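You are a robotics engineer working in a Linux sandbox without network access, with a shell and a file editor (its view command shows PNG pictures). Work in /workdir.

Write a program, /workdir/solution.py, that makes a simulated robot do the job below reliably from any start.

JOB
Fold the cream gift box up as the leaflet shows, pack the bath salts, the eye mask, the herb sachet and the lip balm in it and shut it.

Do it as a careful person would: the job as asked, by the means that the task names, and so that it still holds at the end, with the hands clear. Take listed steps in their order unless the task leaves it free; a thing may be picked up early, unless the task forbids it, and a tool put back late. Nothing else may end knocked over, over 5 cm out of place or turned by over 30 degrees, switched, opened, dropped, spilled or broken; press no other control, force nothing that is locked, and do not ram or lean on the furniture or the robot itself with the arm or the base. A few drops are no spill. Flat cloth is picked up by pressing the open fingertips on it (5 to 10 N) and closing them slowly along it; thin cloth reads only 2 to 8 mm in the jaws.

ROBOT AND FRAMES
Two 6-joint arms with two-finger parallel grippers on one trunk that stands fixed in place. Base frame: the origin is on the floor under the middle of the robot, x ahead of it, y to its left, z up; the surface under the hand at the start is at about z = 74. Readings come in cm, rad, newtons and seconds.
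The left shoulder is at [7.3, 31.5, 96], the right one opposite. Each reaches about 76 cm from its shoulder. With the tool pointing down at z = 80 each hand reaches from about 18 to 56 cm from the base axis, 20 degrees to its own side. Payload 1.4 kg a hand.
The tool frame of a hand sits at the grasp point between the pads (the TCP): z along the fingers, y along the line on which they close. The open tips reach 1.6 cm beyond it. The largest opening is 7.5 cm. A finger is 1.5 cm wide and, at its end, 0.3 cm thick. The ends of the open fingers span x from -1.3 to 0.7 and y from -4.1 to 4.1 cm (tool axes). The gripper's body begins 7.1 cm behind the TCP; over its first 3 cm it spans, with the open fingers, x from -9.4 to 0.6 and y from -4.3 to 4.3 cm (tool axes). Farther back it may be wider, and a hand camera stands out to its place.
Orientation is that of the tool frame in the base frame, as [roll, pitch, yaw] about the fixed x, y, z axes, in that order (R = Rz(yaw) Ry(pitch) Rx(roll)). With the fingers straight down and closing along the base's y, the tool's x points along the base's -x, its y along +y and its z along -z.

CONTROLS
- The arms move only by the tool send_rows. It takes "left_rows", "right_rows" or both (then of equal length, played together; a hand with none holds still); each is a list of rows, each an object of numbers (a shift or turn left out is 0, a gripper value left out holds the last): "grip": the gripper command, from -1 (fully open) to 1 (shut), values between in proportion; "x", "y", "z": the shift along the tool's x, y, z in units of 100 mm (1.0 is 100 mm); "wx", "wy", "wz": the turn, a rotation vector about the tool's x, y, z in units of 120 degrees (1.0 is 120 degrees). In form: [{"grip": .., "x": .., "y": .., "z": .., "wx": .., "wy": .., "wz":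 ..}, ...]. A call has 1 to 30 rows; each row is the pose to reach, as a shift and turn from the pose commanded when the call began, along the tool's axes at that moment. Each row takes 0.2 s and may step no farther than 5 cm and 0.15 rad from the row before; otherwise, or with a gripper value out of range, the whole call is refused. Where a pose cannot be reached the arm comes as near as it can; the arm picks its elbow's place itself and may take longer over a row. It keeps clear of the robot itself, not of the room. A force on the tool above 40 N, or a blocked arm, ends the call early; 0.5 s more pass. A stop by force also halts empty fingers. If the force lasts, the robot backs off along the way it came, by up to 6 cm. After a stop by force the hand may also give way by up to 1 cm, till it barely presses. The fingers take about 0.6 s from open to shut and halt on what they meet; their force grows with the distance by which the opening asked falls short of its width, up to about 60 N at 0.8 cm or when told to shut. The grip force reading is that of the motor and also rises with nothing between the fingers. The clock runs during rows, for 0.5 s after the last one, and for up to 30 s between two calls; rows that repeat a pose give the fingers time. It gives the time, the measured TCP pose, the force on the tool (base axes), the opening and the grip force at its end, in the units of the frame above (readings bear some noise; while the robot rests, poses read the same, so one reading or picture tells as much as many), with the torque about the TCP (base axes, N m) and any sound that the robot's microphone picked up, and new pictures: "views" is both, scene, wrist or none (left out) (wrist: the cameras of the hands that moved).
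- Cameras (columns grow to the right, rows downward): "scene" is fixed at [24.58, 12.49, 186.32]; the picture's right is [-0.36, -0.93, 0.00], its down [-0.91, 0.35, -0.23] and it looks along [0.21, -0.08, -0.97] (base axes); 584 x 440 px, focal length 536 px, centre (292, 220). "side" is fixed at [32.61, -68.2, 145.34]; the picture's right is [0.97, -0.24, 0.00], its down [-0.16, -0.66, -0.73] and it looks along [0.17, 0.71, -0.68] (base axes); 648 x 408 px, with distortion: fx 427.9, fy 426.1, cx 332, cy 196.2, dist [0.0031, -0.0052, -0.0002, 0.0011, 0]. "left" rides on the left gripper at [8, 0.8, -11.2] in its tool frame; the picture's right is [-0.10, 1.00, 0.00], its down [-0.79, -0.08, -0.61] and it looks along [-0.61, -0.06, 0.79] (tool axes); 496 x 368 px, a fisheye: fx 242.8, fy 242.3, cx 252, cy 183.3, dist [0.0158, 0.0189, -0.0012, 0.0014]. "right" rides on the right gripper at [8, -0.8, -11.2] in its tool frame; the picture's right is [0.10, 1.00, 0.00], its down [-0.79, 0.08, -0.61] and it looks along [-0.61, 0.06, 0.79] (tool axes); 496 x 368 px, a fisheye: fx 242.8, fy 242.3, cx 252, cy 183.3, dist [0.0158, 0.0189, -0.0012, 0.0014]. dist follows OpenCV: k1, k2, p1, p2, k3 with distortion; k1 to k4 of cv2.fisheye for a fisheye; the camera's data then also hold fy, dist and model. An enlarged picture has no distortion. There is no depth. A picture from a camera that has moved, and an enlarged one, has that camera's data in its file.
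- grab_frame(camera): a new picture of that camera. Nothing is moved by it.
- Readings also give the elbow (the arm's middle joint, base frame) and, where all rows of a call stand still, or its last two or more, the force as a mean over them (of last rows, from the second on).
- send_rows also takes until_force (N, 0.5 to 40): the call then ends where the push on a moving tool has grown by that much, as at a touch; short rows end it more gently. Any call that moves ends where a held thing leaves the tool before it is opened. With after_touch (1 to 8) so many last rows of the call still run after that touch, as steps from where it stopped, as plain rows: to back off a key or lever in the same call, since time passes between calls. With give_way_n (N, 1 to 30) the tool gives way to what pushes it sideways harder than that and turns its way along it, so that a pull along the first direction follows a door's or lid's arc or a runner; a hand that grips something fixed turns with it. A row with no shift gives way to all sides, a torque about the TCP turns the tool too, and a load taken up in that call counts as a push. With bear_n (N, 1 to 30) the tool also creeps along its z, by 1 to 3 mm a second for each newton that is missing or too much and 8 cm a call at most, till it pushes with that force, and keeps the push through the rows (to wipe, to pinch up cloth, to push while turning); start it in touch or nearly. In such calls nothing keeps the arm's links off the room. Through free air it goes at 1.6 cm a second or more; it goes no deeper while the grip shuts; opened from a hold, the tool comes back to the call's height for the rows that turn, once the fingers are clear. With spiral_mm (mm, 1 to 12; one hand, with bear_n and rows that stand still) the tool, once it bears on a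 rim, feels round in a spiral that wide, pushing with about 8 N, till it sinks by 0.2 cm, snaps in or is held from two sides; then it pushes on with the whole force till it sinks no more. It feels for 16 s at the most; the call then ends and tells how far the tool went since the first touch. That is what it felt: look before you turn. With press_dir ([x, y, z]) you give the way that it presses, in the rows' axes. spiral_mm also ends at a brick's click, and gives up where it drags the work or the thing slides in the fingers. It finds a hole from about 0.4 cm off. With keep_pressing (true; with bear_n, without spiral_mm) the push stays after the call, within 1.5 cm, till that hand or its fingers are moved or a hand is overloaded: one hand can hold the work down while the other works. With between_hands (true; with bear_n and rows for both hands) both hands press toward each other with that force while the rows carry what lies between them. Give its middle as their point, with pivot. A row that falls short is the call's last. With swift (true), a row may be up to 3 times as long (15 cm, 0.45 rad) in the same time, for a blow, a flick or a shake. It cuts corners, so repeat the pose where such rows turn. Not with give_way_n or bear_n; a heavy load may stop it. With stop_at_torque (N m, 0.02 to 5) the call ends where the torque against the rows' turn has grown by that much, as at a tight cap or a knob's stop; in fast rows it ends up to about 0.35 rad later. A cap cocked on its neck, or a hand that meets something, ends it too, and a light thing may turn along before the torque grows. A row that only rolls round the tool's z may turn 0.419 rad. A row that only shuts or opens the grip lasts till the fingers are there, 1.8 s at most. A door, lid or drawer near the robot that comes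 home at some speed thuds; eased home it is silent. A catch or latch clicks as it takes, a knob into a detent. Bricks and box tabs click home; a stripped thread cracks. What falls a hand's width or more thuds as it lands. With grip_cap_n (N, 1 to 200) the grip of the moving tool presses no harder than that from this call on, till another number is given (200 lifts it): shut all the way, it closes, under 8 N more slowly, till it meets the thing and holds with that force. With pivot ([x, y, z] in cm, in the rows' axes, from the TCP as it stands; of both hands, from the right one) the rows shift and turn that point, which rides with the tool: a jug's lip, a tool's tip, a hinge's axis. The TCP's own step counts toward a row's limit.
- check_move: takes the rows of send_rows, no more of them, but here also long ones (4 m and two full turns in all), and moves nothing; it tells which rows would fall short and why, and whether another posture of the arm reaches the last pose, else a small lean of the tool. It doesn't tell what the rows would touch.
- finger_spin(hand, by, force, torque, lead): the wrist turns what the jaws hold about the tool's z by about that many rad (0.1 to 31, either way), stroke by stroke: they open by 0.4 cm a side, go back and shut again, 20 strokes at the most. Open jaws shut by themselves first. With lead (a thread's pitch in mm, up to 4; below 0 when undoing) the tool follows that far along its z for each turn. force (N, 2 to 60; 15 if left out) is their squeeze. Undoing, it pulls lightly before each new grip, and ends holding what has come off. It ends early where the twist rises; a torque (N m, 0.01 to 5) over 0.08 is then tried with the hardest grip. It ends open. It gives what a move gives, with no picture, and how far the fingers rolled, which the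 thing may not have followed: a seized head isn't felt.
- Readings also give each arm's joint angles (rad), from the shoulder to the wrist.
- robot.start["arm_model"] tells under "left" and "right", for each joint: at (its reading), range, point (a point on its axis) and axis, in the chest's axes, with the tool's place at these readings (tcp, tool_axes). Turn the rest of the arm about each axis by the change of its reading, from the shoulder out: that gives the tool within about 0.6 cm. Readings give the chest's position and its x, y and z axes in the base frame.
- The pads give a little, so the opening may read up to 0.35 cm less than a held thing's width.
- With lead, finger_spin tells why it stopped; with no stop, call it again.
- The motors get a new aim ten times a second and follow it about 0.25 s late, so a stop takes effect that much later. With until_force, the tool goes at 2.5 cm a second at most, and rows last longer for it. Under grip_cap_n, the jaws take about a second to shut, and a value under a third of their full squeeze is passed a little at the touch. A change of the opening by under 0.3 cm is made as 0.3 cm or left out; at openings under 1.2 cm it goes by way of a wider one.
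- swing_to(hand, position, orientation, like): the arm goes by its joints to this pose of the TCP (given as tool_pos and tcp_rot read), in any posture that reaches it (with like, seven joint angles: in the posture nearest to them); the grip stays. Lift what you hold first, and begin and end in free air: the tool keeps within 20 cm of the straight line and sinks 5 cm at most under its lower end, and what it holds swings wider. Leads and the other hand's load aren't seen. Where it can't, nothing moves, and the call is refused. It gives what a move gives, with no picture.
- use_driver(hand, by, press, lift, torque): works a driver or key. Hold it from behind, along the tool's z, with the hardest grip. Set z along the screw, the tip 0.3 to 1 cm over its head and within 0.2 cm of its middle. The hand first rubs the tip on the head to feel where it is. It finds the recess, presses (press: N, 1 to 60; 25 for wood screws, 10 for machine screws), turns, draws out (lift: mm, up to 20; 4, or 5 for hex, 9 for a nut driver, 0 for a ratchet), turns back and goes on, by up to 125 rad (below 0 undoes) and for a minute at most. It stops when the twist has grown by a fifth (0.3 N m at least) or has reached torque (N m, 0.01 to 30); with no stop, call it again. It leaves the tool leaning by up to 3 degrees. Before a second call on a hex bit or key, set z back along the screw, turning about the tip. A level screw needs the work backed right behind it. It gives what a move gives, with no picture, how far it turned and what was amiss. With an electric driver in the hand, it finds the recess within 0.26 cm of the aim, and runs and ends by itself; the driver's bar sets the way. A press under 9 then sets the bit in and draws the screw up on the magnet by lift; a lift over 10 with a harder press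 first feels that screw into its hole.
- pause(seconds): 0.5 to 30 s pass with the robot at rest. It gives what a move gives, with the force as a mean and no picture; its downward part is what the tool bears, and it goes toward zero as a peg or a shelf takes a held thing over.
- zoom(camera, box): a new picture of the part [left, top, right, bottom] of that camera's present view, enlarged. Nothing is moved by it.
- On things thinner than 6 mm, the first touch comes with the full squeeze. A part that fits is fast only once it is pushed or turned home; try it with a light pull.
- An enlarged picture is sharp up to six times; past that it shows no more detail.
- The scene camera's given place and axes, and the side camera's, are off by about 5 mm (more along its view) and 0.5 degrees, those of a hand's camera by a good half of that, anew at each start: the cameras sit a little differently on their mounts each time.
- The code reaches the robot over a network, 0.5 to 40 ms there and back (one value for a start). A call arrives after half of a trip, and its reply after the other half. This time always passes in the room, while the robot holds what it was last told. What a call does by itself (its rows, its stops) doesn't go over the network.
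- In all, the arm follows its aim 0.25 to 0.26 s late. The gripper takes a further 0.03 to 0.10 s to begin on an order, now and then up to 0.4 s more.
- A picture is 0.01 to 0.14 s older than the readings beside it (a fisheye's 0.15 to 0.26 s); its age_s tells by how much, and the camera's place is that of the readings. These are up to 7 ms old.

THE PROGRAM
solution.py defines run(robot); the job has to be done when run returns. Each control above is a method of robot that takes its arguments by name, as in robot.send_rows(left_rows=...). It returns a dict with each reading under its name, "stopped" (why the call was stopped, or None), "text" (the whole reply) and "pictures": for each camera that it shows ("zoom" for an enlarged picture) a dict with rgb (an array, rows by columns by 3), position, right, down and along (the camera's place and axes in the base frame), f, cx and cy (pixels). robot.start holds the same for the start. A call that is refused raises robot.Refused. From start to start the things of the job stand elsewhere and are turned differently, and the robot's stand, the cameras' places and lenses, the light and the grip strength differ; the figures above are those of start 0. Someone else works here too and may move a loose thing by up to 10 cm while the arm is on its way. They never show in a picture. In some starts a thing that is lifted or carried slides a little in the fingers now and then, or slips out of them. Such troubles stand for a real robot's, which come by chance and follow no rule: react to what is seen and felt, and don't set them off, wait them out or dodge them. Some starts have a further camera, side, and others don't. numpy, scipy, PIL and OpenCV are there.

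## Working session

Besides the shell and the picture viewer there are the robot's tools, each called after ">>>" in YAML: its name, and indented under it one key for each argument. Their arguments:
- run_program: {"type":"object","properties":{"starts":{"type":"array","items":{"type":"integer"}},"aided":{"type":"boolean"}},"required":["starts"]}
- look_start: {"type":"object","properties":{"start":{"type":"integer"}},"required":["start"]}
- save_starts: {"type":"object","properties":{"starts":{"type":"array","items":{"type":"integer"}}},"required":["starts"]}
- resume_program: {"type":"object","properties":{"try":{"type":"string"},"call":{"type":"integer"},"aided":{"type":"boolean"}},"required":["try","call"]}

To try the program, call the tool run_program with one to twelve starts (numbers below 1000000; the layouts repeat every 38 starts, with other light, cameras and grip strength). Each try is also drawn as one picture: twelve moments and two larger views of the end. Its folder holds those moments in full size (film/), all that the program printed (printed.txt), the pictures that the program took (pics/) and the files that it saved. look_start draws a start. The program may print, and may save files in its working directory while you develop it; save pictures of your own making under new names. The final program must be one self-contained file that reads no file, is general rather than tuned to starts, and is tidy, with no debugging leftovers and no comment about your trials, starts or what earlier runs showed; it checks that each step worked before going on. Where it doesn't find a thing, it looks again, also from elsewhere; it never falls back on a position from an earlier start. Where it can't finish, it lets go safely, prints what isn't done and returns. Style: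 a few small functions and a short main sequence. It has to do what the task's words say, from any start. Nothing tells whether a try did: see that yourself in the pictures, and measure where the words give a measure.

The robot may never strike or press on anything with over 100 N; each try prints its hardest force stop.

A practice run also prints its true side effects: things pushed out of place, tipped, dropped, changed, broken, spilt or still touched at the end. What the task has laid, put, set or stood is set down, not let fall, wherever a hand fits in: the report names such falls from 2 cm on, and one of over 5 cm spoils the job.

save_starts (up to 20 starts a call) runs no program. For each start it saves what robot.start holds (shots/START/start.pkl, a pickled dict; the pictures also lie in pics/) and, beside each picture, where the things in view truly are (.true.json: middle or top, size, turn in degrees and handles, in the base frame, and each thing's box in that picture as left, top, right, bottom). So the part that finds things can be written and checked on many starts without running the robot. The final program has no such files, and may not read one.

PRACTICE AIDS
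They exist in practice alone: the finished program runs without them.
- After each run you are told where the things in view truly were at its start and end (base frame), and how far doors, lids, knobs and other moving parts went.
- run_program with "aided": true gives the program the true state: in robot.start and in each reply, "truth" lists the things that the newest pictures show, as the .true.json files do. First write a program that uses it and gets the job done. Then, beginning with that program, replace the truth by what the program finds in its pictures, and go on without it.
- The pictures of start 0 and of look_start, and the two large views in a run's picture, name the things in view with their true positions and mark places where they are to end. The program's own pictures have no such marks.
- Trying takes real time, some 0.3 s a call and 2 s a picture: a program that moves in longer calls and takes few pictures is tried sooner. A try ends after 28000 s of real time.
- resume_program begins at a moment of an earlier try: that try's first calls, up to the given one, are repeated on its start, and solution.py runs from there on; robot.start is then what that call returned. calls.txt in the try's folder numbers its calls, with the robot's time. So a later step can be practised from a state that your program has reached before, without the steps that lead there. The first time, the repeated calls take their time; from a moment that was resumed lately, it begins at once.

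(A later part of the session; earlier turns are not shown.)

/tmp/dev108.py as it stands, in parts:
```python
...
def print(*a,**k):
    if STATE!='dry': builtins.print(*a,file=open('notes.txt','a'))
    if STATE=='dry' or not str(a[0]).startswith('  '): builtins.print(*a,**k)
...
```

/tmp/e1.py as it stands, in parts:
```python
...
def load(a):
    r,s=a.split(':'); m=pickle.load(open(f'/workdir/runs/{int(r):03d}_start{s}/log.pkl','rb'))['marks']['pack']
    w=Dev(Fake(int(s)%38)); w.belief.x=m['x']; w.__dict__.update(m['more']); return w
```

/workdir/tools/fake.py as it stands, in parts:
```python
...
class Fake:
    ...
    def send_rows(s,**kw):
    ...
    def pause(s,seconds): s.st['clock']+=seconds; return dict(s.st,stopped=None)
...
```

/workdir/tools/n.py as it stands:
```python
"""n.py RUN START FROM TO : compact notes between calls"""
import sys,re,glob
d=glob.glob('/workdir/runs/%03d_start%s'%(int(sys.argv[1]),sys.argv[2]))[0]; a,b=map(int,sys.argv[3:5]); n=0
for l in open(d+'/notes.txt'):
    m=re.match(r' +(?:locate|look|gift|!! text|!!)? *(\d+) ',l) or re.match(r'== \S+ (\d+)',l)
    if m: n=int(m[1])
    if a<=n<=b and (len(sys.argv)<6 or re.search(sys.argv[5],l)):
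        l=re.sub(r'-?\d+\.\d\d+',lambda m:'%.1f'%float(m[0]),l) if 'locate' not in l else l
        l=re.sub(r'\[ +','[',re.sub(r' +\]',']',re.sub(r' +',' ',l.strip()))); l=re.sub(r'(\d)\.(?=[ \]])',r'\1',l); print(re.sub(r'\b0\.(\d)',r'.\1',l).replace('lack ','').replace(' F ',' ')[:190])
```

```bash
cd /workdir && ls runs/108_start536/pics | tail -22 | tr '\n' ' '; grep -l "crack" runs/*/notes.txt; python3 - <<'E'
import pickle,numpy as np
L=pickle.load(open('runs/108_start536/log.pkl','rb'))['log']
for r in L:
    if (634<=r['n']<=644 or 589<=r['n']<=595 or 561<=r['n']<=567) and 'left_width' in r:
        print(r['n'],r['clock'],r['left_tool_pos'],r['left_tcp_rot'],r['left_width'],r['left_finger_force'],r['left_joint angles'],[(t['name'][:4],t['centre'],t.get('size'),t['tilt']) for t in r['truth'] if t['name'] in('herb sachet','lip balm','eye mask') and np.linalg.norm(np.array(t['centre'])-r['left_tool_pos'])<6], [k for k in r if k in('heard',)])
E
grep -h "in hand" runs/10[78]*/notes.txt | sed 's/  */ /g' | awk '{print}' | python3 -c "
import sys,re,numpy as np
R=[]
for l in sys.stdin:
    v=[np.array(x.split(),float) for x in re.findall(r'\[([^\]]*)\]',l)]
    R.append(v[4][2]-v[2][2])
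print(np.sort(np.round(R,1)))"
```

```text
720_zoom.json 720_zoom.png 722_zoom.json 722_zoom.png 723_left.json 723_left.png 726_zoom.json 726_zoom.png 727_right.json 727_right.png 761_zoom.json 761_zoom.png 762_left.json 762_left.png 794_zoom.json 794_zoom.png 796_zoom.json 796_zoom.png 797_left.json 797_left.png 807_zoom.json 807_zoom.png runs/108_start536/notes.txt
561 1005.3 [58.07, 29.76, 77.07] [3.087, 0.524, 2.033] 6.84 0.1 [-0.068, 0.991, 0.0, 1.213, 0.663, 1.115, -1.098] [('eye ', [58.7, 28.7, 76.1], [7.0, 4.2, 1.8], 0)] []
562 1006.0 [58.11, 29.96, 77.05] [3.098, 0.523, 2.049] 6.84 0.0 [-0.073, 1.0, 0.0, 1.197, 0.679, 1.114, -1.093] [('eye ', [58.7, 28.7, 76.1], [7.0, 4.2, 1.8], 0)] []
563 1006.7 [58.13, 29.73, 77.02] [3.096, 0.524, 2.042] 6.81 0.1 [-0.068, 1.0, 0.0, 1.199, 0.674, 1.114, -1.094] [('eye ', [58.7, 28.7, 76.1], [7.0, 4.2, 1.8], 0)] []
564 1007.4 [58.15, 29.97, 77.02] [3.094, 0.527, 2.04] 6.81 0.1 [-0.075, 0.998, 0.0, 1.201, 0.674, 1.108, -1.1] [('eye ', [58.7, 28.7, 76.1], [7.0, 4.2, 1.8], 0)] []
565 1010.7 [58.4, 29.94, 76.98] [3.08, 0.541, 2.028] 4.08 11.7 [-0.077, 1.0, 0.0, 1.206, 0.656, 1.1, -1.105] [('eye ', [58.9, 28.8, 76.1], [7.0, 4.2, 1.8], 0)] []
566 1012.2 [58.14, 29.96, 80.5] [3.091, 0.536, 2.032] 4.11 4.5 [-0.077, 0.941, 0.0, 1.166, 0.764, 1.1, -1.108] [('eye ', [58.6, 28.8, 79.4], [7.0, 4.2, 1.8], 1)] []
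567 1013.5 [57.01, 32.09, 84.85] [3.084, 0.527, 2.028] 4.11 7.9 [-0.119, 0.853, 0.0, 1.147, 0.892, 1.1, -1.157] [('eye ', [57.5, 30.8, 83.8], [7.0, 4.2, 1.8], 1)] []
589 1040.7 [64.3, 33.97, 77.64] [2.906, 0.508, 2.045] 5.41 0.0 [-0.108, 1.133, 0.0, 0.941, 0.641, 1.204, -1.063] [('lip ', [64.8, 33.2, 76.2], [6.2, 3.0, 2.0], 0)] []
590 1041.4 [64.29, 34.19, 77.61] [2.911, 0.518, 2.056] 5.41 0.2 [-0.115, 1.133, 0.0, 0.944, 0.634, 1.196, -1.056] [('lip ', [64.8, 33.2, 76.2], [6.2, 3.0, 2.0], 0)] []
591 1042.1 [64.3, 33.96, 77.58] [2.909, 0.517, 2.051] 5.41 0.5 [-0.11, 1.131, 0.0, 0.948, 0.634, 1.197, -1.058] [('lip ', [64.8, 33.2, 76.2], [6.2, 3.0, 2.0], 0)] []
592 1042.9 [64.35, 33.97, 77.59] [2.911, 0.515, 2.047] 5.43 1.1 [-0.112, 1.138, 0.0, 0.934, 0.644, 1.196, -1.063] [('lip ', [64.8, 33.2, 76.2], [6.2, 3.0, 2.0], 0)] []
593 1046.4 [64.93, 34.07, 77.54] [2.878, 0.511, 2.028] 2.94 8.3 [-0.108, 1.143, 0.0, 0.932, 0.616, 1.208, -1.068] [('lip ', [65.4, 33.4, 76.4], [6.2, 3.0, 2.0], 10)] []
594 1047.5 [64.06, 33.96, 80.88] [2.906, 0.503, 2.042] 2.94 7.5 [-0.108, 1.079, 0.0, 0.915, 0.724, 1.208, -1.068] [('lip ', [64.5, 33.3, 79.6], [6.2, 3.0, 2.0], 9)] []
595 1048.8 [62.03, 35.56, 84.59] [2.918, 0.506, 2.049] 2.94 8.1 [-0.145, 0.956, 0.0, 0.995, 0.787, 1.187, -1.1] [('lip ', [62.5, 34.6, 83.4], [6.2, 3.0, 2.0], 8)] []
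634 1100.2 [61.45, 30.72, 80.66] [3.08, 0.527, 1.997] 6.89 0.0 [-0.086, 1.133, 0.0, 0.792, 0.962, 1.101, -1.15] [('herb', [61.3, 29.5, 76.1], [6.4, 4.4, 1.8], 0)] []
636 1101.4 [60.84, 30.57, 78.96] [3.101, 0.524, 2.011] 6.89 0.0 [-0.084, 1.131, 0.0, 0.857, 0.911, 1.1, -1.145] [('herb', [61.3, 29.5, 76.1], [6.4, 4.4, 1.8], 0)] []
637 1102.1 [61.12, 30.4, 80.04] [3.089, 0.525, 2.006] 6.89 0.1 [-0.079, 1.122, 0.0, 0.836, 0.93, 1.103, -1.141] [('herb', [61.3, 29.5, 76.1], [6.4, 4.4, 1.8], 0)] []
638 1102.8 [61.1, 30.71, 79.34] [3.084, 0.527, 2.004] 6.89 0.0 [-0.084, 1.124, 0.0, 0.859, 0.902, 1.101, -1.145] [('herb', [61.3, 29.5, 76.1], [6.4, 4.4, 1.8], 0)] []
639 1103.6 [61.18, 30.5, 79.71] [3.091, 0.523, 2.003] 6.89 0.1 [-0.08, 1.134, 0.0, 0.826, 0.932, 1.103, -1.143] [('herb', [61.3, 29.5, 76.1], [6.4, 4.4, 1.8], 0)] []
640 1105.1 [61.17, 30.41, 77.09] [3.084, 0.525, 2.0] 6.89 0.1 [-0.079, 1.155, 0.0, 0.888, 0.841, 1.103, -1.143] [('herb', [61.3, 29.5, 76.1], [6.4, 4.4, 1.8], 0)] []
641 1108.2 [61.24, 30.4, 77.07] [3.081, 0.527, 2.005] 4.29 4.8 [-0.079, 1.154, 0.0, 0.895, 0.831, 1.105, -1.136] [('herb', [61.5, 29.6, 76.1], [6.4, 4.4, 1.8], 0)] []
642 1110.1 [61.31, 30.38, 81.11] [3.08, 0.522, 2.006] 3.9 7.3 [-0.077, 1.114, 0.0, 0.81, 0.958, 1.11, -1.134] [('herb', [61.5, 29.7, 78.6], [6.4, 4.4, 1.8], 3)] ['heard']
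643 1111.4 [59.88, 32.86, 84.46] [3.098, 0.519, 2.014] 3.9 6.9 [-0.127, 1.051, 0.0, 0.792, 1.077, 1.096, -1.189] [('herb', [60.1, 31.8, 82.0], [6.4, 4.4, 1.8], 3)] []
644 1115.8 [45.17, -9.77, 84.78] [2.869, 0.532, 2.244] 3.9 7.8 [0.871, 0.902, 0.0, 1.114, 0.586, 1.829, -0.023] [('herb', [46.2, -9.6, 82.0], [6.4, 4.4, 1.8], 13)] []
[-0.4 -0.3 -0.2 -0.2 -0.1 -0.1 -0.1 -0.  -0.  -0.  -0.   0.  -0.  -0.
 -0.   0.   0.1  0.1  0.1  0.1  0.1  0.1  0.1  0.1  0.1  0.1  0.1  0.1
  0.1  0.1  0.1  0.2  0.2  0.2  0.2  0.2  0.2  0.2  0.2  0.2  0.2  0.3
  0.3  0.3  0.3  0.3  0.3  0.3  0.3  0.3  0.3  0.3  0.3  0.3  0.3  0.3
  0.3  0.3  0.3  0.3  0.3  0.4  0.4  0.4  0.4  0.4  0.4  0.5  0.5  0.5
  0.5  0.5  0.5  0.5  0.5  0.5  0.5  0.6  0.6  0.6  0.7  0.7  0.7  0.7
  0.7  0.8  0.9  0.9  0.9  1.   1.   1.1  1.1  1.1  1.3  1.9]
```

```bash
cd /workdir && cat > solution.py <<'E'
def run(robot):
    def show(tag, r): print(tag, r['clock'], r['left_tool_pos'], r['left_width'], r['left_finger_force'], r.get('heard'), r['stopped'], [t['centre'] for t in r.get('truth',[]) if t['name']=='herb sachet'])
    show('grip', robot.send_rows(left_rows=[{'grip':1}]*5, grip_cap_n=8))
    import numpy as np
    from scipy.spatial.transform import Rotation
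    R=Rotation.from_euler('xyz',robot.start['left_tcp_rot']).as_matrix(); up=R.T@[0,0,1]
    rows=lambda hs:[dict(zip('xyz',map(float,up*h/10))) for h in hs]
    r=robot.send_rows(left_rows=rows((1.5,2.8,4.1)))
    show('lift', r); print(r['text'])
    show('pause', robot.pause(seconds=2))
    show('down', robot.send_rows(left_rows=rows((-1,-2,-3,-3.5))))
    show('open', robot.send_rows(left_rows=[{'grip':-0.6}]*2))
    show('down', robot.send_rows(left_rows=rows((-.6,))))
    for cap in (8,10,12,14,16,18,20,24,28,32,40,50):
        r=robot.send_rows(left_rows=[{'grip':1}]*5, grip_cap_n=cap); show(cap, r)
        if r.get('heard'): break
        robot.send_rows(left_rows=[{'grip':-0.6}]*2)
E
```

```text
(no output)
```

>>> resume_program:
  try: "108_start536"
  call: 640
  aided: true

```text
start 536: the program ran to its end; ended at 1142 s after 19 calls; force stops 0; side effects: gift sachet broken; gift sachet is still touched; picture: runs/111_start536/film.png
truly, at the start (base frame, cm): cream gift box middle [52.8, -7.5, 74.1], turned 157.0 degrees; bath salts middle [52.0, 25.0, 76.2], turned -54.0 degrees; cream gift box inside top [52.7, -7.7, 74.3], turned 157.0 degrees; eye mask middle [58.7, 28.7, 76.1], turned -59.0 degrees; herb sachet middle [71.4, 37.0, 76.1], turned -60.0 degrees; lip balm middle [64.8, 33.2, 76.2], turned -53.0 degrees; cream gift box right back ear middle [38.5, -12.6, 74.1], turned to 0.0 degrees (shut 90.0, open 0.0); cream gift box right side middle [42.6, -3.1, 74.1], turned to 0.0 degrees (shut 90.0, open 0.0); cream gift box right lid wing middle [35.4, -22.4, 74.1], turned to 0.0 degrees (shut 90.0, open 0.0); cream gift box back wall middle [48.7, -17.0, 74.1], turned to -0.0 degrees (shut 90.0, open 0.0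); cream gift box right front ear middle [46.8, 6.5, 74.1], turned to -0.0 degrees (shut 90.0, open 0.0); cream gift box lid middle [44.8, -26.1, 74.1], turned to 0.0 degrees (shut 90.0, open 0.0); cream gift box front wall middle [56.9, 2.0, 74.1], turned to -0.0 degrees (shut 90.0, open 0.0); cream gift box wall top middle [58.0, 4.6, 74.1], turned to -0.0 degrees (shut 90.0, open 0.0); cream gift box lid flap middle [41.1, -34.7, 74.1], turned to 0.0 degrees (shut 90.0, open 0.0); cream gift box left back ear middle [58.9, -21.4, 74.1], turned to 0.0 degrees (shut 90.0, open 0.0)
truly, at the end (base frame, cm): cream gift box middle [41.6, -9.1, 74.1], turned 139.0 degrees; bath salts middle [36.8, -9.0, 75.3], turned -41.0 degrees; cream gift box inside top [41.5, -9.3, 74.3], turned 139.0 degrees; eye mask middle [42.7, -13.8, 75.2], turned -41.0 degrees; herb sachet middle [61.5, 29.7, 76.1], turned -61.0 degrees; lip balm middle [40.9, -4.5, 75.3], turned -42.0 degrees; gift board middle [61.6, 31.1, 74.6], turned -57.0 degrees; cream gift box lid flap middle [26.2, -26.9, 86.9], turned to 59.9 degrees (shut 90.0, open 0.0); cream gift box left lid wing middle [36.5, -27.6, 81.7], turned to 89.0 degrees (shut 90.0, open 0.0); cream gift box lid middle [29.6, -22.9, 80.1], turned to 27.6 degrees (shut 90.0, open 0.0); cream gift box right lid wing middle [24.1, -16.8, 81.7], turned to 88.6 degrees (shut 90.0, open 0.0); cream gift box left back ear middle [41.0, -19.0, 76.7], turned to 84.1 degrees (shut 90.0, open 0.0); cream gift box back wall middle [34.9, -16.9, 74.7], turned to 13.2 degrees (shut 90.0, open 0.0); cream gift box front wall middle [46.9, -3.2, 76.6], turned to 89.5 degrees (shut 90.0, open 0.0); cream gift box wall top middle [46.6, -3.4, 79.1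], turned to 80.3 degrees (shut 90.0, open 0.0); cream gift box inner wall middle [46.4, -3.7, 76.8], turned to 98.8 degrees (shut 90.0, open 0.0)
truly, parts that move: cream gift box right back ear turns from 90 (shut) to 0 (open) degrees: 0 at the start, 0 to 0 on the way, 0 at the end; cream gift box right side turns from 90 (shut) to 0 (open) degrees: 0 at the start, 0 to 0 on the way, 0 at the end; cream gift box right lid wing turns from 90 (shut) to 0 (open) degrees: 0 at the start, 0 to 88.6 on the way, 88.6 at the end; cream gift box back wall turns from 90 (shut) to 0 (open) degrees: -0 at the start, -0 to 13.2 on the way, 13.2 at the end; cream gift box right front ear turns from 90 (shut) to 0 (open) degrees: -0 at the start, -0 to -0 on the way, -0 at the end; cream gift box lid turns from 90 (shut) to 0 (open) degrees: 0 at the start, 0 to 27.6 on the way, 27.6 at the end; cream gift box front wall turns from 90 (shut) to 0 (open) degrees: -0 at the start, -0 to 89.5 on the way, 89.5 at the end; cream gift box wall top turns from 90 (shut) to 0 (open) degrees: -0 at the start, -0 to 80.3 on the way, 80.3 at the end
grip 1108.2 [61.23, 30.39, 77.08] 4.29 5.0 None None [[61.5, 29.6, 76.1]]
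lift 1110.0 [60.42, 30.32, 79.11] 3.95 12.4 None None [[60.6, 29.6, 76.4]]
clock: 1110.0
left_tool_pos: [60.42, 30.32, 79.11]
left_tcp_rot: [3.129, 0.509, 2.028]
left_force: [-8.5, -1.4, -2.3]
left_moment: [-0.06, -0.05, 0.0]
left_width: 3.95
left_finger_force: 12.4
left_joint angles: [-0.077, 1.143, 0.0, 0.824, 0.958, 1.105, -1.136]
left_elbow: [31.91, 31.99, 106.89]
right_tool_pos: [24.78, -43.06, 95.86]
right_tcp_rot: [3.119, -0.023, -2.399]
right_force: [0.9, -0.1, 2.3]
right_moment: [-0.02, 0.01, 0.0]
right_width: 2.5
right_finger_force: 0.1
right_joint angles: [-0.422, -0.082, 0.0, 1.995, 1.258, 1.583, -1.164]
right_elbow: [5.8, -29.9, 122.29]
left joints allow a turn about the tool's z of: [0.873, -0.524]
chest position: [0.01, -0.01, 96.0]
chest axes: [[1.0, 0.0, 0.0], [0.0, 1.0, 0.0], [0.0, 0.0, 1.0]]
pause 1112.5 [60.42, 30.34, 79.14] 3.95 12.0 None None [[60.6, 29.6, 76.4]]
down 1113.8 [60.97, 30.34, 78.49] 3.95 11.7 None None [[61.2, 29.6, 76.1]]
open 1115.3 [61.18, 30.45, 77.81] 6.03 0.1 None None [[61.2, 29.6, 76.1]]
down 1116.0 [61.17, 30.41, 77.07] 6.03 0.1 None None [[61.2, 29.6, 76.1]]
8 1118.9 [61.28, 30.43, 77.09] 4.08 5.4 None None [[61.5, 29.7, 76.1]]
10 1123.2 [61.3, 30.39, 77.08] 4.06 5.7 None None [[61.5, 29.7, 76.1]]
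12 1127.0 [61.25, 30.48, 77.08] 4.03 8.3 None None [[61.5, 29.7, 76.1]]
14 1130.8 [61.31, 30.48, 77.09] 3.98 12.7 None None [[61.5, 29.7, 76.1]]
16 1134.6 [61.31, 30.46, 77.09] 3.98 13.2 None None [[61.5, 29.7, 76.1]]
18 1138.6 [61.27, 30.45, 77.05] 3.95 14.0 None None [[61.6, 29.7, 76.1]]
20 1142.5 [61.28, 30.4, 77.09] 3.87 15.9 crack None [[61.5, 29.7, 76.1]]
```

```bash
cd /workdir && cat > solution.py <<'E'
def run(robot):
    def show(tag, r): print(tag, r['clock'], r['left_tool_pos'], r['left_width'], r['left_finger_force'], r.get('heard'), r['stopped'], [(t['centre'],t['tilt']) for t in r.get('truth',[]) if t['name']=='herb sachet'])
    show('grip', robot.send_rows(left_rows=[{'grip':1}]*5, grip_cap_n=5.5))
    import numpy as np
    from scipy.spatial.transform import Rotation
    R=Rotation.from_euler('xyz',robot.start['left_tcp_rot']).as_matrix(); up=R.T@[0.2,0,1]
    rows=lambda hs:[dict(zip('xyz',map(float,up*h/10))) for h in hs]
    show('lift', robot.send_rows(left_rows=rows((2.5,4,5.5))))
    show('pause', robot.pause(seconds=2))
    show('lift', robot.send_rows(left_rows=rows((1.5,3,4))))
E
```

```text
(no output)
```

>>> resume_program:
  try: "108_start536"
  call: 640
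  aided: true

```text
start 536: the program ran to its end; ended at 1113 s after 4 calls; force stops 0; side effects: gift sachet is still touched; picture: runs/112_start536/film.png
truly, at the start (base frame, cm): cream gift box middle [52.8, -7.5, 74.1], turned 157.0 degrees; bath salts middle [52.0, 25.0, 76.2], turned -54.0 degrees; cream gift box inside top [52.7, -7.7, 74.3], turned 157.0 degrees; eye mask middle [58.7, 28.7, 76.1], turned -59.0 degrees; herb sachet middle [71.4, 37.0, 76.1], turned -60.0 degrees; lip balm middle [64.8, 33.2, 76.2], turned -53.0 degrees; cream gift box right back ear middle [38.5, -12.6, 74.1], turned to 0.0 degrees (shut 90.0, open 0.0); cream gift box right side middle [42.6, -3.1, 74.1], turned to 0.0 degrees (shut 90.0, open 0.0); cream gift box right lid wing middle [35.4, -22.4, 74.1], turned to 0.0 degrees (shut 90.0, open 0.0); cream gift box back wall middle [48.7, -17.0, 74.1], turned to -0.0 degrees (shut 90.0, open 0.0); cream gift box right front ear middle [46.8, 6.5, 74.1], turned to -0.0 degrees (shut 90.0, open 0.0); cream gift box lid middle [44.8, -26.1, 74.1], turned to 0.0 degrees (shut 90.0, open 0.0); cream gift box front wall middle [56.9, 2.0, 74.1], turned to -0.0 degrees (shut 90.0, open 0.0); cream gift box wall top middle [58.0, 4.6, 74.1], turned to -0.0 degrees (shut 90.0, open 0.0); cream gift box lid flap middle [41.1, -34.7, 74.1], turned to 0.0 degrees (shut 90.0, open 0.0); cream gift box left back ear middle [58.9, -21.4, 74.1], turned to 0.0 degrees (shut 90.0, open 0.0)
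truly, at the end (base frame, cm): cream gift box middle [41.6, -9.1, 74.1], turned 139.0 degrees; bath salts middle [36.8, -9.0, 75.3], turned -41.0 degrees; cream gift box inside top [41.5, -9.3, 74.3], turned 139.0 degrees; eye mask middle [42.7, -13.8, 75.2], turned -41.0 degrees; herb sachet middle [62.3, 29.7, 82.9], turned -61.0 degrees; lip balm middle [40.9, -4.5, 75.3], turned -42.0 degrees; gift board middle [61.6, 31.1, 74.6], turned -57.0 degrees; cream gift box lid flap middle [26.2, -26.9, 86.9], turned to 59.9 degrees (shut 90.0, open 0.0); cream gift box left lid wing middle [36.5, -27.6, 81.7], turned to 89.0 degrees (shut 90.0, open 0.0); cream gift box lid middle [29.6, -22.9, 80.1], turned to 27.6 degrees (shut 90.0, open 0.0); cream gift box right lid wing middle [24.1, -16.8, 81.7], turned to 88.6 degrees (shut 90.0, open 0.0); cream gift box left back ear middle [41.0, -19.0, 76.7], turned to 84.1 degrees (shut 90.0, open 0.0); cream gift box back wall middle [34.9, -16.9, 74.7], turned to 13.2 degrees (shut 90.0, open 0.0); cream gift box wall top middle [46.6, -3.4, 79.1], turned to 80.3 degrees (shut 90.0, open 0.0); cream gift box front wall middle [46.9, -3.2, 76.6], turned to 89.5 degrees (shut 90.0, open 0.0); cream gift box right back ear middle [32.2, -10.9, 76.7], turned to 89.7 degrees (shut 90.0, open 0.0)
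truly, parts that move: cream gift box right back ear turns from 90 (shut) to 0 (open) degrees: 0 at the start, 0 to 89.7 on the way, 89.7 at the end; cream gift box right side turns from 90 (shut) to 0 (open) degrees: 0 at the start, 0 to 0 on the way, 0 at the end; cream gift box right lid wing turns from 90 (shut) to 0 (open) degrees: 0 at the start, 0 to 88.6 on the way, 88.6 at the end; cream gift box back wall turns from 90 (shut) to 0 (open) degrees: -0 at the start, -0 to 13.2 on the way, 13.2 at the end; cream gift box right front ear turns from 90 (shut) to 0 (open) degrees: -0 at the start, -0 to -0 on the way, -0 at the end; cream gift box lid turns from 90 (shut) to 0 (open) degrees: 0 at the start, 0 to 27.6 on the way, 27.6 at the end; cream gift box front wall turns from 90 (shut) to 0 (open) degrees: -0 at the start, -0 to 89.5 on the way, 89.5 at the end; cream gift box wall top turns from 90 (shut) to 0 (open) degrees: -0 at the start, -0 to 80.3 on the way, 80.3 at the end
grip 1108.2 [61.23, 30.39, 77.08] 4.29 5.0 None None [([61.5, 29.6, 76.1], 0)]
lift 1109.5 [62.12, 30.39, 82.01] 4.29 4.6 None None [([62.3, 29.6, 81.0], 1)]
pause 1112.0 [62.12, 30.37, 82.0] 4.29 5.0 None None [([62.3, 29.6, 81.0], 1)]
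lift 1112.9 [62.49, 30.07, 84.11] 4.29 4.9 None None [([62.3, 29.7, 82.9], 1)]
```

```bash
cd /workdir && sed -i 's/\[0.2,0,1\]/[0,0,1]/; s/rows((2.5,4,5.5))/rows((1.5,2.8,4.1))/' solution.py && cat solution.py | tail -6; python3 tools/n.py 108 577 605 620; python3 - <<'E'
import pickle,glob,numpy as np
# calls in which a held gift's width changed
for d in sorted(glob.glob('runs/099*')+glob.glob('runs/10[2-8]*')):
    try: L=[r for r in pickle.load(open(d+'/log.pkl','rb'))['log'] if 'left_width' in r]
    except Exception: continue
    for p,r in zip(L,L[1:]):
        for h in('left','right'):
            if p[h+'_finger_force']>3 and p[h+'_width']>2.6:
                G=lambda r:{t['name']:np.array(t['centre'])-r[h+'_tool_pos'] for t in r.get('truth',[]) if t['name'] in('herb sachet','lip balm','eye mask','bath salts')}
                a,b=G(p),G(r)
                for g in a:
                    if g in b and np.linalg.norm(a[g])<3.5 and r[h+'_width']<p[h+'_width']+.1 and (abs(np.linalg.norm(b[g])-np.linalg.norm(a[g]))>0.7 or p[h+'_width']-r[h+'_width']>0.09):
                        print(d[5:],r['n'],g,round(r['clock']-p['clock'],1),p[h+'_width'],r[h+'_width'],p[h+'_finger_force'],r[h+'_finger_force'],a[g].round(1),b[g].round(1))
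E
```

```text
    from scipy.spatial.transform import Rotation
    R=Rotation.from_euler('xyz',robot.start['left_tcp_rot']).as_matrix(); up=R.T@[0,0,1]
    rows=lambda hs:[dict(zip('xyz',map(float,up*h/10))) for h in hs]
    show('lift', robot.send_rows(left_rows=rows((1.5,2.8,4.1))))
    show('pause', robot.pause(seconds=2))
    show('lift', robot.send_rows(left_rows=rows((1.5,3,4))))
locate 616 [.97, .98] moved .0 left [-.1 .22 .46] off .6 .3 -.3
in hand lip balm seen [.2 -.1 -.6] [-.5 -.1 -.8] planned [.2 -.1 -.7] [-.5 -.1 -.9] true [-.7 .6 .2] 3
099_start100 630 bath salts 3.9 4.34 4.34 10.2 10.2 [ 0.2 -0.8 -1.3] [ 1.4  0.7 -1.7]
099_start100 713 lip balm 3.4 2.9 2.9 10.1 9.6 [-0.6 -1.  -1.8] [ 1.6  0.8 -2.3]
099_start100 763 herb sachet 3.6 4.23 4.23 10.0 10.8 [ 0.  -1.2 -1.4] [ 1.6  0.7 -2.3]
099_start76 715 lip balm 5.1 2.95 2.95 7.4 7.4 [ 1.   0.9 -0.4] [ 0.7 -2.1 -0.4]
099_start84 692 herb sachet 3.9 4.28 4.28 8.3 8.3 [ 0.6 -1.3 -0.5] [ 0.1 -2.3 -0.4]
099_start84 717 lip balm 4.7 2.95 2.95 8.0 7.5 [ 0.8 -0.9  0.1] [ 0.4 -2.4 -0. ]
102_start385 560 bath salts 6.6 4.51 4.4 10.2 5.9 [ 0.2  0.9 -1.3] [ 1.  -0.3 -1.8]
102_start386 583 eye mask 3.9 4.11 4.11 11.3 11.2 [ 0.  -0.6 -1.4] [ 1.3  0.6 -1.6]
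102_start392 546 bath salts 4.0 4.33 4.33 7.2 7.1 [ 0.5 -0.4 -1.1] [ 1.4  0.6 -1.3]
102_start392 578 eye mask 4.0 4.11 4.11 10.2 10.1 [ 0.2 -0.6 -1.2] [ 1.2  0.4 -1.7]
102_start397 646 bath salts 4.8 4.37 4.34 5.2 7.3 [-0.1 -0.9 -1. ] [ 1.6  0.4 -1.7]
102_start399 553 bath salts 4.9 4.36 4.36 10.1 10.1 [1.  0.3 0.2] [ 0.3 -1.9 -0.3]
102_start399 578 eye mask 4.2 4.12 4.12 10.8 10.9 [ 1.1  0.  -0.4] [ 0.1 -2.2 -0.9]
102_start399 602 herb sachet 3.4 4.29 4.29 7.8 7.2 [ 0.9 -0.5 -0.5] [ 0.2 -2.  -0.9]
102_start399 626 lip balm 4.4 2.94 2.94 10.4 10.5 [ 1.2 -0.2  0.1] [ 0.3 -2.1 -0.4]
102_start401 652 herb sachet 3.6 4.26 4.26 10.4 9.8 [ 1.1  0.1 -0.6] [ 0.1 -1.8 -0.6]
102_start401 673 lip balm 4.7 2.94 2.94 10.7 10.2 [ 1.2  0.1 -0.5] [ 0.2 -1.9 -0.8]
103_start412 648 herb sachet 1.6 4.38 4.27 5.9 7.6 [ 0.7 -0.2 -1.5] [ 0.7 -0.3 -1.3]
103_start412 1072 lip balm 1.3 3.5 2.0 5.9 0.5 [-0.4  0.8 -0.1] [-0.6  0.7 -2.6]
104_start388 721 lip balm 4.9 2.94 2.94 5.7 5.6 [ 1.  -1.2  0.1] [ 0.7 -2.5 -0.1]
104_start403 619 eye mask 1.3 4.1 4.1 10.2 10.9 [ 1.   0.5 -1.1] [ 0.7  0.1 -0.4]
104_start403 620 eye mask 3.6 4.1 4.1 10.9 10.1 [ 0.7  0.1 -0.4] [ 0.1 -0.9 -1.4]
104_start404 638 bath salts 3.7 4.35 4.35 6.9 6.9 [ 0.2 -0.9 -1.4] [ 1.5  0.7 -1.9]
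104_start404 668 eye mask 3.4 4.15 4.15 6.4 6.4 [-0.8 -1.3 -1.7] [ 1.7  0.7 -2.5]
104_start404 719 lip balm 3.9 2.93 2.93 10.9 10.3 [ 0.3 -1.6 -1.3] [ 2.   0.3 -2.3]
104_start404 768 herb sachet 6.1 4.41 4.41 8.0 7.7 [-1.   1.5 -2.5] [ 0.9 -1.2 -1.6]
105_start418 650 herb sachet 5.2 4.28 4.28 6.2 6.0 [ 0.7  0.3 -0.4] [ 0.4 -1.5 -0.3]
105_start418 671 lip balm 6.0 2.95 2.95 4.7 4.9 [ 0.7  0.7 -0.5] [ 0.5 -1.7 -0.6]
105_start424 679 lip balm 3.9 2.92 2.92 10.2 10.3 [ 0.1 -0.  -1.5] [ 1.3  1.  -1.7]
105_start425 596 bath salts 3.4 4.35 4.35 7.7 7.8 [ 0.6 -0.6 -0.9] [ 1.3  0.4 -1.4]
105_start442 680 eye mask 3.2 4.1 4.1 10.9 11.5 [-0.4 -1.6 -1.6] [ 1.9  0.3 -2.5]
105_start442 728 lip balm 3.7 2.94 2.94 7.2 6.8 [ 0.3 -1.6 -1.3] [ 2.   0.4 -2.2]
107_start515 636 herb sachet 3.6 4.25 4.25 8.9 9.3 [ 1.1  0.1 -0.5] [ 0.2 -2.  -0.6]
107_start515 663 lip balm 5.0 2.92 2.92 10.7 11.0 [ 1.2  0.1 -0.5] [ 0.3 -1.9 -0.8]
107_start518 670 bath salts 3.9 4.37 4.37 6.6 6.0 [ 0.3 -0.8 -1.3] [ 1.3  0.7 -1.9]
107_start518 797 herb sachet 2.9 4.3 4.3 6.7 7.0 [-0.6 -1.3 -1.7] [ 1.6  0.7 -2.3]
108_start536 642 herb sachet 1.9 4.29 3.9 4.8 7.3 [ 0.3 -0.8 -1. ] [ 0.2 -0.7 -2.5]
108_start540 636 eye mask 4.9 4.12 4.12 9.7 9.8 [ 0.9 -0.5 -0.4] [ 0.2 -2.1 -0.2]
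108_start540 656 herb sachet 4.2 4.28 4.28 7.1 7.2 [ 0.6 -1.3 -0.5] [ 0.1 -2.1 -0.9]
108_start540 679 lip balm 4.7 2.94 2.94 9.2 9.3 [ 1.1 -1.5 -0.5] [ 0.6 -2.8 -0.6]
108_start543 660 lip balm 4.5 2.94 2.91 4.9 9.3 [ 0.8 -0.  -1.5] [ 0.4 -0.5 -2.5]
108_start549 581 bath salts 6.5 4.35 4.35 6.3 6.5 [ 0.1  1.3 -1.1] [ 0.5 -0.4 -0.5]
108_start556 677 bath salts 4.1 4.35 4.35 7.3 7.5 [ 0.3 -1.5 -1.4] [ 1.8  0.2 -2.3]
108_start556 739 lip balm 3.8 2.94 2.94 6.6 6.6 [ 0.2 -1.3 -1.3] [ 1.9  0.4 -2.4]
108_start556 786 herb sachet 4.0 4.26 4.26 8.2 8.8 [-1.1 -1.8 -1.5] [ 2.2  0.5 -2.6]
108_start570 621 herb sachet 4.5 4.22 2.0 9.7 0.1 [ 0.6  0.4 -0.3] [  4.5  13.  -14.2]
108_start570 669 lip balm 6.0 2.92 2.92 7.7 7.9 [ 0.7  0.7 -0.5] [ 0.5 -1.7 -0.6]
108_start577 612 lip balm 1.7 3.16 3.04 6.2 7.4 [ 1.  -1.5 -1.3] [ 0.9 -1.5 -1.5]
```

>>> resume_program:
  try: "108_start536"
  call: 640
  aided: true

```text
start 536: the program ran to its end; ended at 1113 s after 4 calls; force stops 0; side effects: gift sachet is still touched; picture: runs/113_start536/film.png
truly, at the start (base frame, cm): cream gift box middle [52.8, -7.5, 74.1], turned 157.0 degrees; bath salts middle [52.0, 25.0, 76.2], turned -54.0 degrees; cream gift box inside top [52.7, -7.7, 74.3], turned 157.0 degrees; eye mask middle [58.7, 28.7, 76.1], turned -59.0 degrees; herb sachet middle [71.4, 37.0, 76.1], turned -60.0 degrees; lip balm middle [64.8, 33.2, 76.2], turned -53.0 degrees; cream gift box right back ear middle [38.5, -12.6, 74.1], turned to 0.0 degrees (shut 90.0, open 0.0); cream gift box right side middle [42.6, -3.1, 74.1], turned to 0.0 degrees (shut 90.0, open 0.0); cream gift box right lid wing middle [35.4, -22.4, 74.1], turned to 0.0 degrees (shut 90.0, open 0.0); cream gift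 box back wall middle [48.7, -17.0, 74.1], turned to -0.0 degrees (shut 90.0, open 0.0); cream gift box right front ear middle [46.8, 6.5, 74.1], turned to -0.0 degrees (shut 90.0, open 0.0); cream gift box lid middle [44.8, -26.1, 74.1], turned to 0.0 degrees (shut 90.0, open 0.0); cream gift box front wall middle [56.9, 2.0, 74.1], turned to -0.0 degrees (shut 90.0, open 0.0); cream gift box wall top middle [58.0, 4.6, 74.1], turned to -0.0 degrees (shut 90.0, open 0.0); cream gift box lid flap middle [41.1, -34.7, 74.1], turned to 0.0 degrees (shut 90.0, open 0.0); cream gift box left back ear middle [58.9, -21.4, 74.1], turned to 0.0 degrees (shut 90.0, open 0.0)
truly, at the end (base frame, cm): cream gift box middle [41.6, -9.1, 74.1], turned 139.0 degrees; bath salts middle [36.8, -9.0, 75.3], turned -41.0 degrees; cream gift box inside top [41.5, -9.3, 74.3], turned 139.0 degrees; eye mask middle [42.7, -13.8, 75.2], turned -41.0 degrees; herb sachet middle [61.1, 29.6, 82.5], turned -61.0 degrees; lip balm middle [40.9, -4.5, 75.3], turned -42.0 degrees; gift board middle [61.6, 31.1, 74.6], turned -57.0 degrees; cream gift box lid flap middle [26.2, -26.9, 86.9], turned to 59.9 degrees (shut 90.0, open 0.0); cream gift box left lid wing middle [36.5, -27.6, 81.7], turned to 89.0 degrees (shut 90.0, open 0.0); cream gift box lid middle [29.6, -22.9, 80.1], turned to 27.6 degrees (shut 90.0, open 0.0); cream gift box right lid wing middle [24.1, -16.8, 81.7], turned to 88.6 degrees (shut 90.0, open 0.0); cream gift box left back ear middle [41.0, -19.0, 76.7], turned to 84.1 degrees (shut 90.0, open 0.0); cream gift box back wall middle [34.9, -16.9, 74.7], turned to 13.2 degrees (shut 90.0, open 0.0); cream gift box wall top middle [46.6, -3.4, 79.1], turned to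 80.3 degrees (shut 90.0, open 0.0); cream gift box front wall middle [46.9, -3.2, 76.6], turned to 89.5 degrees (shut 90.0, open 0.0); cream gift box inner wall middle [46.4, -3.7, 76.8], turned to 98.8 degrees (shut 90.0, open 0.0)
truly, parts that move: cream gift box right back ear turns from 90 (shut) to 0 (open) degrees: 0 at the start, 0 to 0 on the way, 0 at the end; cream gift box right side turns from 90 (shut) to 0 (open) degrees: 0 at the start, 0 to 0 on the way, 0 at the end; cream gift box right lid wing turns from 90 (shut) to 0 (open) degrees: 0 at the start, 0 to 88.6 on the way, 88.6 at the end; cream gift box back wall turns from 90 (shut) to 0 (open) degrees: -0 at the start, -0 to 13.2 on the way, 13.2 at the end; cream gift box right front ear turns from 90 (shut) to 0 (open) degrees: -0 at the start, -0 to -0 on the way, -0 at the end; cream gift box lid turns from 90 (shut) to 0 (open) degrees: 0 at the start, 0 to 27.6 on the way, 27.6 at the end; cream gift box front wall turns from 90 (shut) to 0 (open) degrees: -0 at the start, -0 to 89.5 on the way, 89.5 at the end; cream gift box wall top turns from 90 (shut) to 0 (open) degrees: -0 at the start, -0 to 80.3 on the way, 80.3 at the end
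grip 1108.2 [61.23, 30.39, 77.08] 4.29 5.0 None None [([61.5, 29.6, 76.1], 0)]
lift 1109.4 [60.23, 30.31, 78.49] 4.29 4.6 None None [([60.4, 29.5, 77.3], 3)]
pause 1111.9 [60.23, 30.31, 78.47] 4.29 5.0 None None [([60.4, 29.5, 77.3], 3)]
lift 1113.2 [60.86, 30.33, 83.58] 4.29 4.9 None None [([61.1, 29.6, 82.5], 2)]
```

```bash
cd /workdir && cat > solution.py <<'E'
def run(robot):
    def show(tag, r): print(tag, r['clock'], r['left_tool_pos'], r['left_width'], r['left_finger_force'], r.get('heard'), r['stopped'], [(t['centre'],t['tilt']) for t in r.get('truth',[]) if t['name']=='herb sachet'])
    show('grip', robot.send_rows(left_rows=[{'grip':1}]*5, grip_cap_n=8))
    import numpy as np
    from scipy.spatial.transform import Rotation
    R=Rotation.from_euler('xyz',robot.start['left_tcp_rot']).as_matrix(); up=R.T@[0.2,0,1]
    rows=lambda hs:[dict(zip('xyz',map(float,up*h/10))) for h in hs]
    show('still', robot.send_rows(left_rows=rows((0,0,0))))
    for k in range(9):
        show('lift', robot.send_rows(left_rows=rows((.25,.5,.75))))
    show('lift', robot.send_rows(left_rows=rows((1.5,3,4))))
E
```

```text
(no output)
```

>>> resume_program:
  try: "108_start536"
  call: 640
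  aided: true

```text
start 536: the program ran to its end; ended at 1121 s after 12 calls; force stops 0; side effects: gift sachet broken; gift sachet is still touched; picture: runs/114_start536/film.png
truly, at the start (base frame, cm): cream gift box middle [52.8, -7.5, 74.1], turned 157.0 degrees; bath salts middle [52.0, 25.0, 76.2], turned -54.0 degrees; cream gift box inside top [52.7, -7.7, 74.3], turned 157.0 degrees; eye mask middle [58.7, 28.7, 76.1], turned -59.0 degrees; herb sachet middle [71.4, 37.0, 76.1], turned -60.0 degrees; lip balm middle [64.8, 33.2, 76.2], turned -53.0 degrees; cream gift box right back ear middle [38.5, -12.6, 74.1], turned to 0.0 degrees (shut 90.0, open 0.0); cream gift box right side middle [42.6, -3.1, 74.1], turned to 0.0 degrees (shut 90.0, open 0.0); cream gift box right lid wing middle [35.4, -22.4, 74.1], turned to 0.0 degrees (shut 90.0, open 0.0); cream gift box back wall middle [48.7, -17.0, 74.1], turned to -0.0 degrees (shut 90.0, open 0.0); cream gift box right front ear middle [46.8, 6.5, 74.1], turned to -0.0 degrees (shut 90.0, open 0.0); cream gift box lid middle [44.8, -26.1, 74.1], turned to 0.0 degrees (shut 90.0, open 0.0); cream gift box front wall middle [56.9, 2.0, 74.1], turned to -0.0 degrees (shut 90.0, open 0.0); cream gift box wall top middle [58.0, 4.6, 74.1], turned to -0.0 degrees (shut 90.0, open 0.0); cream gift box lid flap middle [41.1, -34.7, 74.1], turned to 0.0 degrees (shut 90.0, open 0.0); cream gift box left back ear middle [58.9, -21.4, 74.1], turned to 0.0 degrees (shut 90.0, open 0.0)
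truly, at the end (base frame, cm): cream gift box middle [41.6, -9.1, 74.1], turned 139.0 degrees; bath salts middle [36.8, -9.0, 75.3], turned -41.0 degrees; cream gift box inside top [41.5, -9.3, 74.3], turned 139.0 degrees; eye mask middle [42.7, -13.8, 75.2], turned -41.0 degrees; herb sachet middle [62.3, 29.6, 82.6], turned -61.0 degrees; lip balm middle [40.9, -4.5, 75.3], turned -42.0 degrees; gift board middle [61.6, 31.1, 74.6], turned -57.0 degrees; cream gift box lid flap middle [26.2, -26.9, 86.9], turned to 59.9 degrees (shut 90.0, open 0.0); cream gift box left lid wing middle [36.5, -27.6, 81.7], turned to 89.0 degrees (shut 90.0, open 0.0); cream gift box lid middle [29.6, -22.9, 80.1], turned to 27.6 degrees (shut 90.0, open 0.0); cream gift box right lid wing middle [24.1, -16.8, 81.7], turned to 88.6 degrees (shut 90.0, open 0.0); cream gift box left back ear middle [41.0, -19.0, 76.7], turned to 84.1 degrees (shut 90.0, open 0.0); cream gift box back wall middle [34.9, -16.9, 74.7], turned to 13.2 degrees (shut 90.0, open 0.0); cream gift box wall top middle [46.6, -3.4, 79.1], turned to 80.3 degrees (shut 90.0, open 0.0); cream gift box front wall middle [46.9, -3.2, 76.6], turned to 89.5 degrees (shut 90.0, open 0.0); cream gift box right back ear middle [32.2, -10.9, 76.7], turned to 89.7 degrees (shut 90.0, open 0.0)
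truly, parts that move: cream gift box right back ear turns from 90 (shut) to 0 (open) degrees: 0 at the start, 0 to 89.7 on the way, 89.7 at the end; cream gift box right side turns from 90 (shut) to 0 (open) degrees: 0 at the start, 0 to 0 on the way, 0 at the end; cream gift box right lid wing turns from 90 (shut) to 0 (open) degrees: 0 at the start, 0 to 88.6 on the way, 88.6 at the end; cream gift box back wall turns from 90 (shut) to 0 (open) degrees: -0 at the start, -0 to 13.2 on the way, 13.2 at the end; cream gift box right front ear turns from 90 (shut) to 0 (open) degrees: -0 at the start, -0 to -0 on the way, -0 at the end; cream gift box lid turns from 90 (shut) to 0 (open) degrees: 0 at the start, 0 to 27.6 on the way, 27.6 at the end; cream gift box front wall turns from 90 (shut) to 0 (open) degrees: -0 at the start, -0 to 89.5 on the way, 89.5 at the end; cream gift box wall top turns from 90 (shut) to 0 (open) degrees: -0 at the start, -0 to 80.3 on the way, 80.3 at the end
grip 1108.2 [61.23, 30.39, 77.08] 4.29 5.0 None None [([61.5, 29.6, 76.1], 0)]
still 1109.4 [61.23, 30.39, 77.08] 4.29 4.7 None None [([61.5, 29.6, 76.1], 0)]
lift 1110.5 [61.06, 30.42, 77.2] 4.29 5.0 None None [([61.3, 29.6, 76.2], 0)]
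lift 1112.2 [61.07, 30.38, 77.82] 3.95 7.2 crack None [([61.3, 29.6, 76.4], 0)]
lift 1113.3 [61.22, 30.43, 78.54] 3.93 6.7 None None [([61.5, 29.6, 77.2], 0)]
lift 1114.4 [61.4, 30.51, 79.37] 3.93 6.7 None None [([61.7, 29.7, 78.0], 0)]
lift 1115.5 [61.55, 30.45, 80.04] 3.93 6.4 None None [([61.8, 29.7, 78.7], 0)]
lift 1116.6 [61.78, 30.48, 80.91] 3.93 7.0 None None [([62.0, 29.7, 79.5], 0)]
lift 1117.7 [62.03, 30.47, 81.71] 4.0 0.6 None None [([62.2, 29.7, 80.3], 1)]
lift 1118.8 [62.15, 30.48, 82.26] 3.93 7.2 None None [([62.3, 29.7, 80.8], 1)]
lift 1120.0 [62.36, 30.3, 83.16] 3.93 6.7 None None [([62.4, 29.6, 81.6], 1)]
lift 1120.7 [62.46, 30.34, 84.17] 3.93 6.6 None None [([62.3, 29.6, 82.6], 0)]
```

```bash
cd /workdir && cat > solution.py <<'E'
def run(robot):
    import numpy as np
    for cap in (2,4,5.5,7,8):
        out=[]
        for w in np.linspace(5.0,5.2,11)[:-1]:
            robot.send_rows(left_rows=[{'grip':float(1-2*w/7.5)}]*2)
            r=robot.send_rows(left_rows=[{'grip':1}]*5, grip_cap_n=cap)
            out.append(f"{r['left_width']}/{r['left_finger_force']}"+('!' if r.get('heard') else ''))
        print(cap,*out)
E
```

```text
(no output)
```

>>> resume_program:
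  try: "108_start536"
  call: 640

```text
start 536: the program ran to its end; ended at 1284 s after 100 calls; force stops 0; side effects: gift sachet broken; gift sachet is still touched; picture: runs/115_start536/film.png
truly, at the start (base frame, cm): cream gift box middle [52.8, -7.5, 74.1], turned 157.0 degrees; bath salts middle [52.0, 25.0, 76.2], turned -54.0 degrees; cream gift box inside top [52.7, -7.7, 74.3], turned 157.0 degrees; eye mask middle [58.7, 28.7, 76.1], turned -59.0 degrees; herb sachet middle [71.4, 37.0, 76.1], turned -60.0 degrees; lip balm middle [64.8, 33.2, 76.2], turned -53.0 degrees; cream gift box right back ear middle [38.5, -12.6, 74.1], turned to 0.0 degrees (shut 90.0, open 0.0); cream gift box right side middle [42.6, -3.1, 74.1], turned to 0.0 degrees (shut 90.0, open 0.0); cream gift box right lid wing middle [35.4, -22.4, 74.1], turned to 0.0 degrees (shut 90.0, open 0.0); cream gift box back wall middle [48.7, -17.0, 74.1], turned to -0.0 degrees (shut 90.0, open 0.0); cream gift box right front ear middle [46.8, 6.5, 74.1], turned to -0.0 degrees (shut 90.0, open 0.0); cream gift box lid middle [44.8, -26.1, 74.1], turned to 0.0 degrees (shut 90.0, open 0.0); cream gift box front wall middle [56.9, 2.0, 74.1], turned to -0.0 degrees (shut 90.0, open 0.0); cream gift box wall top middle [58.0, 4.6, 74.1], turned to -0.0 degrees (shut 90.0, open 0.0); cream gift box lid flap middle [41.1, -34.7, 74.1], turned to 0.0 degrees (shut 90.0, open 0.0); cream gift box left back ear middle [58.9, -21.4, 74.1], turned to 0.0 degrees (shut 90.0, open 0.0)
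truly, at the end (base frame, cm): cream gift box middle [41.6, -9.1, 74.1], turned 139.0 degrees; bath salts middle [36.8, -9.0, 75.3], turned -41.0 degrees; cream gift box inside top [41.5, -9.3, 74.3], turned 139.0 degrees; eye mask middle [42.7, -13.8, 75.2], turned -41.0 degrees; herb sachet middle [61.8, 29.3, 76.1], turned -61.0 degrees; lip balm middle [40.9, -4.5, 75.3], turned -42.0 degrees; gift board middle [61.6, 31.1, 74.6], turned -57.0 degrees; cream gift box lid flap middle [26.2, -26.9, 86.9], turned to 59.9 degrees (shut 90.0, open 0.0); cream gift box left lid wing middle [36.5, -27.6, 81.7], turned to 89.0 degrees (shut 90.0, open 0.0); cream gift box lid middle [29.6, -22.9, 80.1], turned to 27.6 degrees (shut 90.0, open 0.0); cream gift box right lid wing middle [24.1, -16.8, 81.7], turned to 88.6 degrees (shut 90.0, open 0.0); cream gift box left back ear middle [41.0, -19.0, 76.7], turned to 84.1 degrees (shut 90.0, open 0.0); cream gift box back wall middle [34.9, -16.9, 74.7], turned to 13.2 degrees (shut 90.0, open 0.0); cream gift box front wall middle [46.9, -3.2, 76.6], turned to 89.5 degrees (shut 90.0, open 0.0); cream gift box wall top middle [46.6, -3.4, 79.1], turned to 80.3 degrees (shut 90.0, open 0.0); cream gift box inner wall middle [46.4, -3.7, 76.8], turned to 98.8 degrees (shut 90.0, open 0.0)
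truly, parts that move: cream gift box right back ear turns from 90 (shut) to 0 (open) degrees: 0 at the start, 0 to 0 on the way, 0 at the end; cream gift box right side turns from 90 (shut) to 0 (open) degrees: 0 at the start, 0 to 0 on the way, 0 at the end; cream gift box right lid wing turns from 90 (shut) to 0 (open) degrees: 0 at the start, 0 to 88.6 on the way, 88.6 at the end; cream gift box back wall turns from 90 (shut) to 0 (open) degrees: -0 at the start, -0 to 13.2 on the way, 13.2 at the end; cream gift box right front ear turns from 90 (shut) to 0 (open) degrees: -0 at the start, -0 to -0 on the way, -0 at the end; cream gift box lid turns from 90 (shut) to 0 (open) degrees: 0 at the start, 0 to 27.6 on the way, 27.6 at the end; cream gift box front wall turns from 90 (shut) to 0 (open) degrees: -0 at the start, -0 to 89.5 on the way, 89.5 at the end; cream gift box wall top turns from 90 (shut) to 0 (open) degrees: -0 at the start, -0 to 80.3 on the way, 80.3 at the end
2 4.32/4.0 4.34/1.8 3.93/6.8! 3.87/7.1 3.93/3.2 3.95/2.5 3.82/6.0 3.77/6.8 3.8/6.0 3.8/5.3
4 3.8/6.0 3.85/2.6 3.74/5.9 3.69/7.4 3.69/6.3 3.69/7.6 3.72/6.2 3.67/7.6 3.72/3.6 3.67/7.1
5.5 3.64/6.2 3.64/6.1 3.64/7.1 3.64/6.8 3.61/9.0 3.69/4.2 3.69/4.6 3.64/6.8 3.64/6.7 3.59/9.3
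7 3.64/7.3 3.64/5.9 3.64/6.0 3.64/4.7 3.64/6.1 3.59/10.5 3.61/7.2 3.64/5.9 3.59/6.9 3.59/9.8
8 3.61/6.6 3.64/5.7 3.64/5.0 3.61/5.5 3.56/10.7 3.59/7.9 3.56/10.8 3.56/9.7 3.59/9.3 3.59/10.4
```

```bash
cd /workdir && cat > solution.py <<'E'
def run(robot):
    import numpy as np
    from scipy.spatial.transform import Rotation
    R=Rotation.from_euler('xyz',robot.start['left_tcp_rot']).as_matrix(); up=R.T@[0.2,0,1]
    rows=lambda hs:[dict(zip('xyz',map(float,up*h/10))) for h in hs]
    for cap in (5,8):
        out=[]
        for k in range(40):
            r=robot.send_rows(left_rows=[{'grip':1}]*5, grip_cap_n=8)
            s=robot.send_rows(left_rows=rows((1.5,2.5,3.5,3.5,3.5,2.5,1.5,.7,0)), grip_cap_n=cap)
            out.append(f"{r['left_finger_force']:.1f}"+(f"[{r['left_width']}>{s['left_width']}/{s['left_finger_force']} {s['clock']-r['clock']:.1f}s]" if abs(r['left_width']-s['left_width'])>.035 or abs(r['left_finger_force']-s['left_finger_force'])>1.5 or k%13==0 else '')+('!' if r.get('heard') or s.get('heard') else ''))
            robot.send_rows(left_rows=[{'grip':float(1-2*(s['left_width']+1.3)/7.5)}]*2, grip_cap_n=200)
        print(cap,*out)
E
```

```text
(no output)
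```

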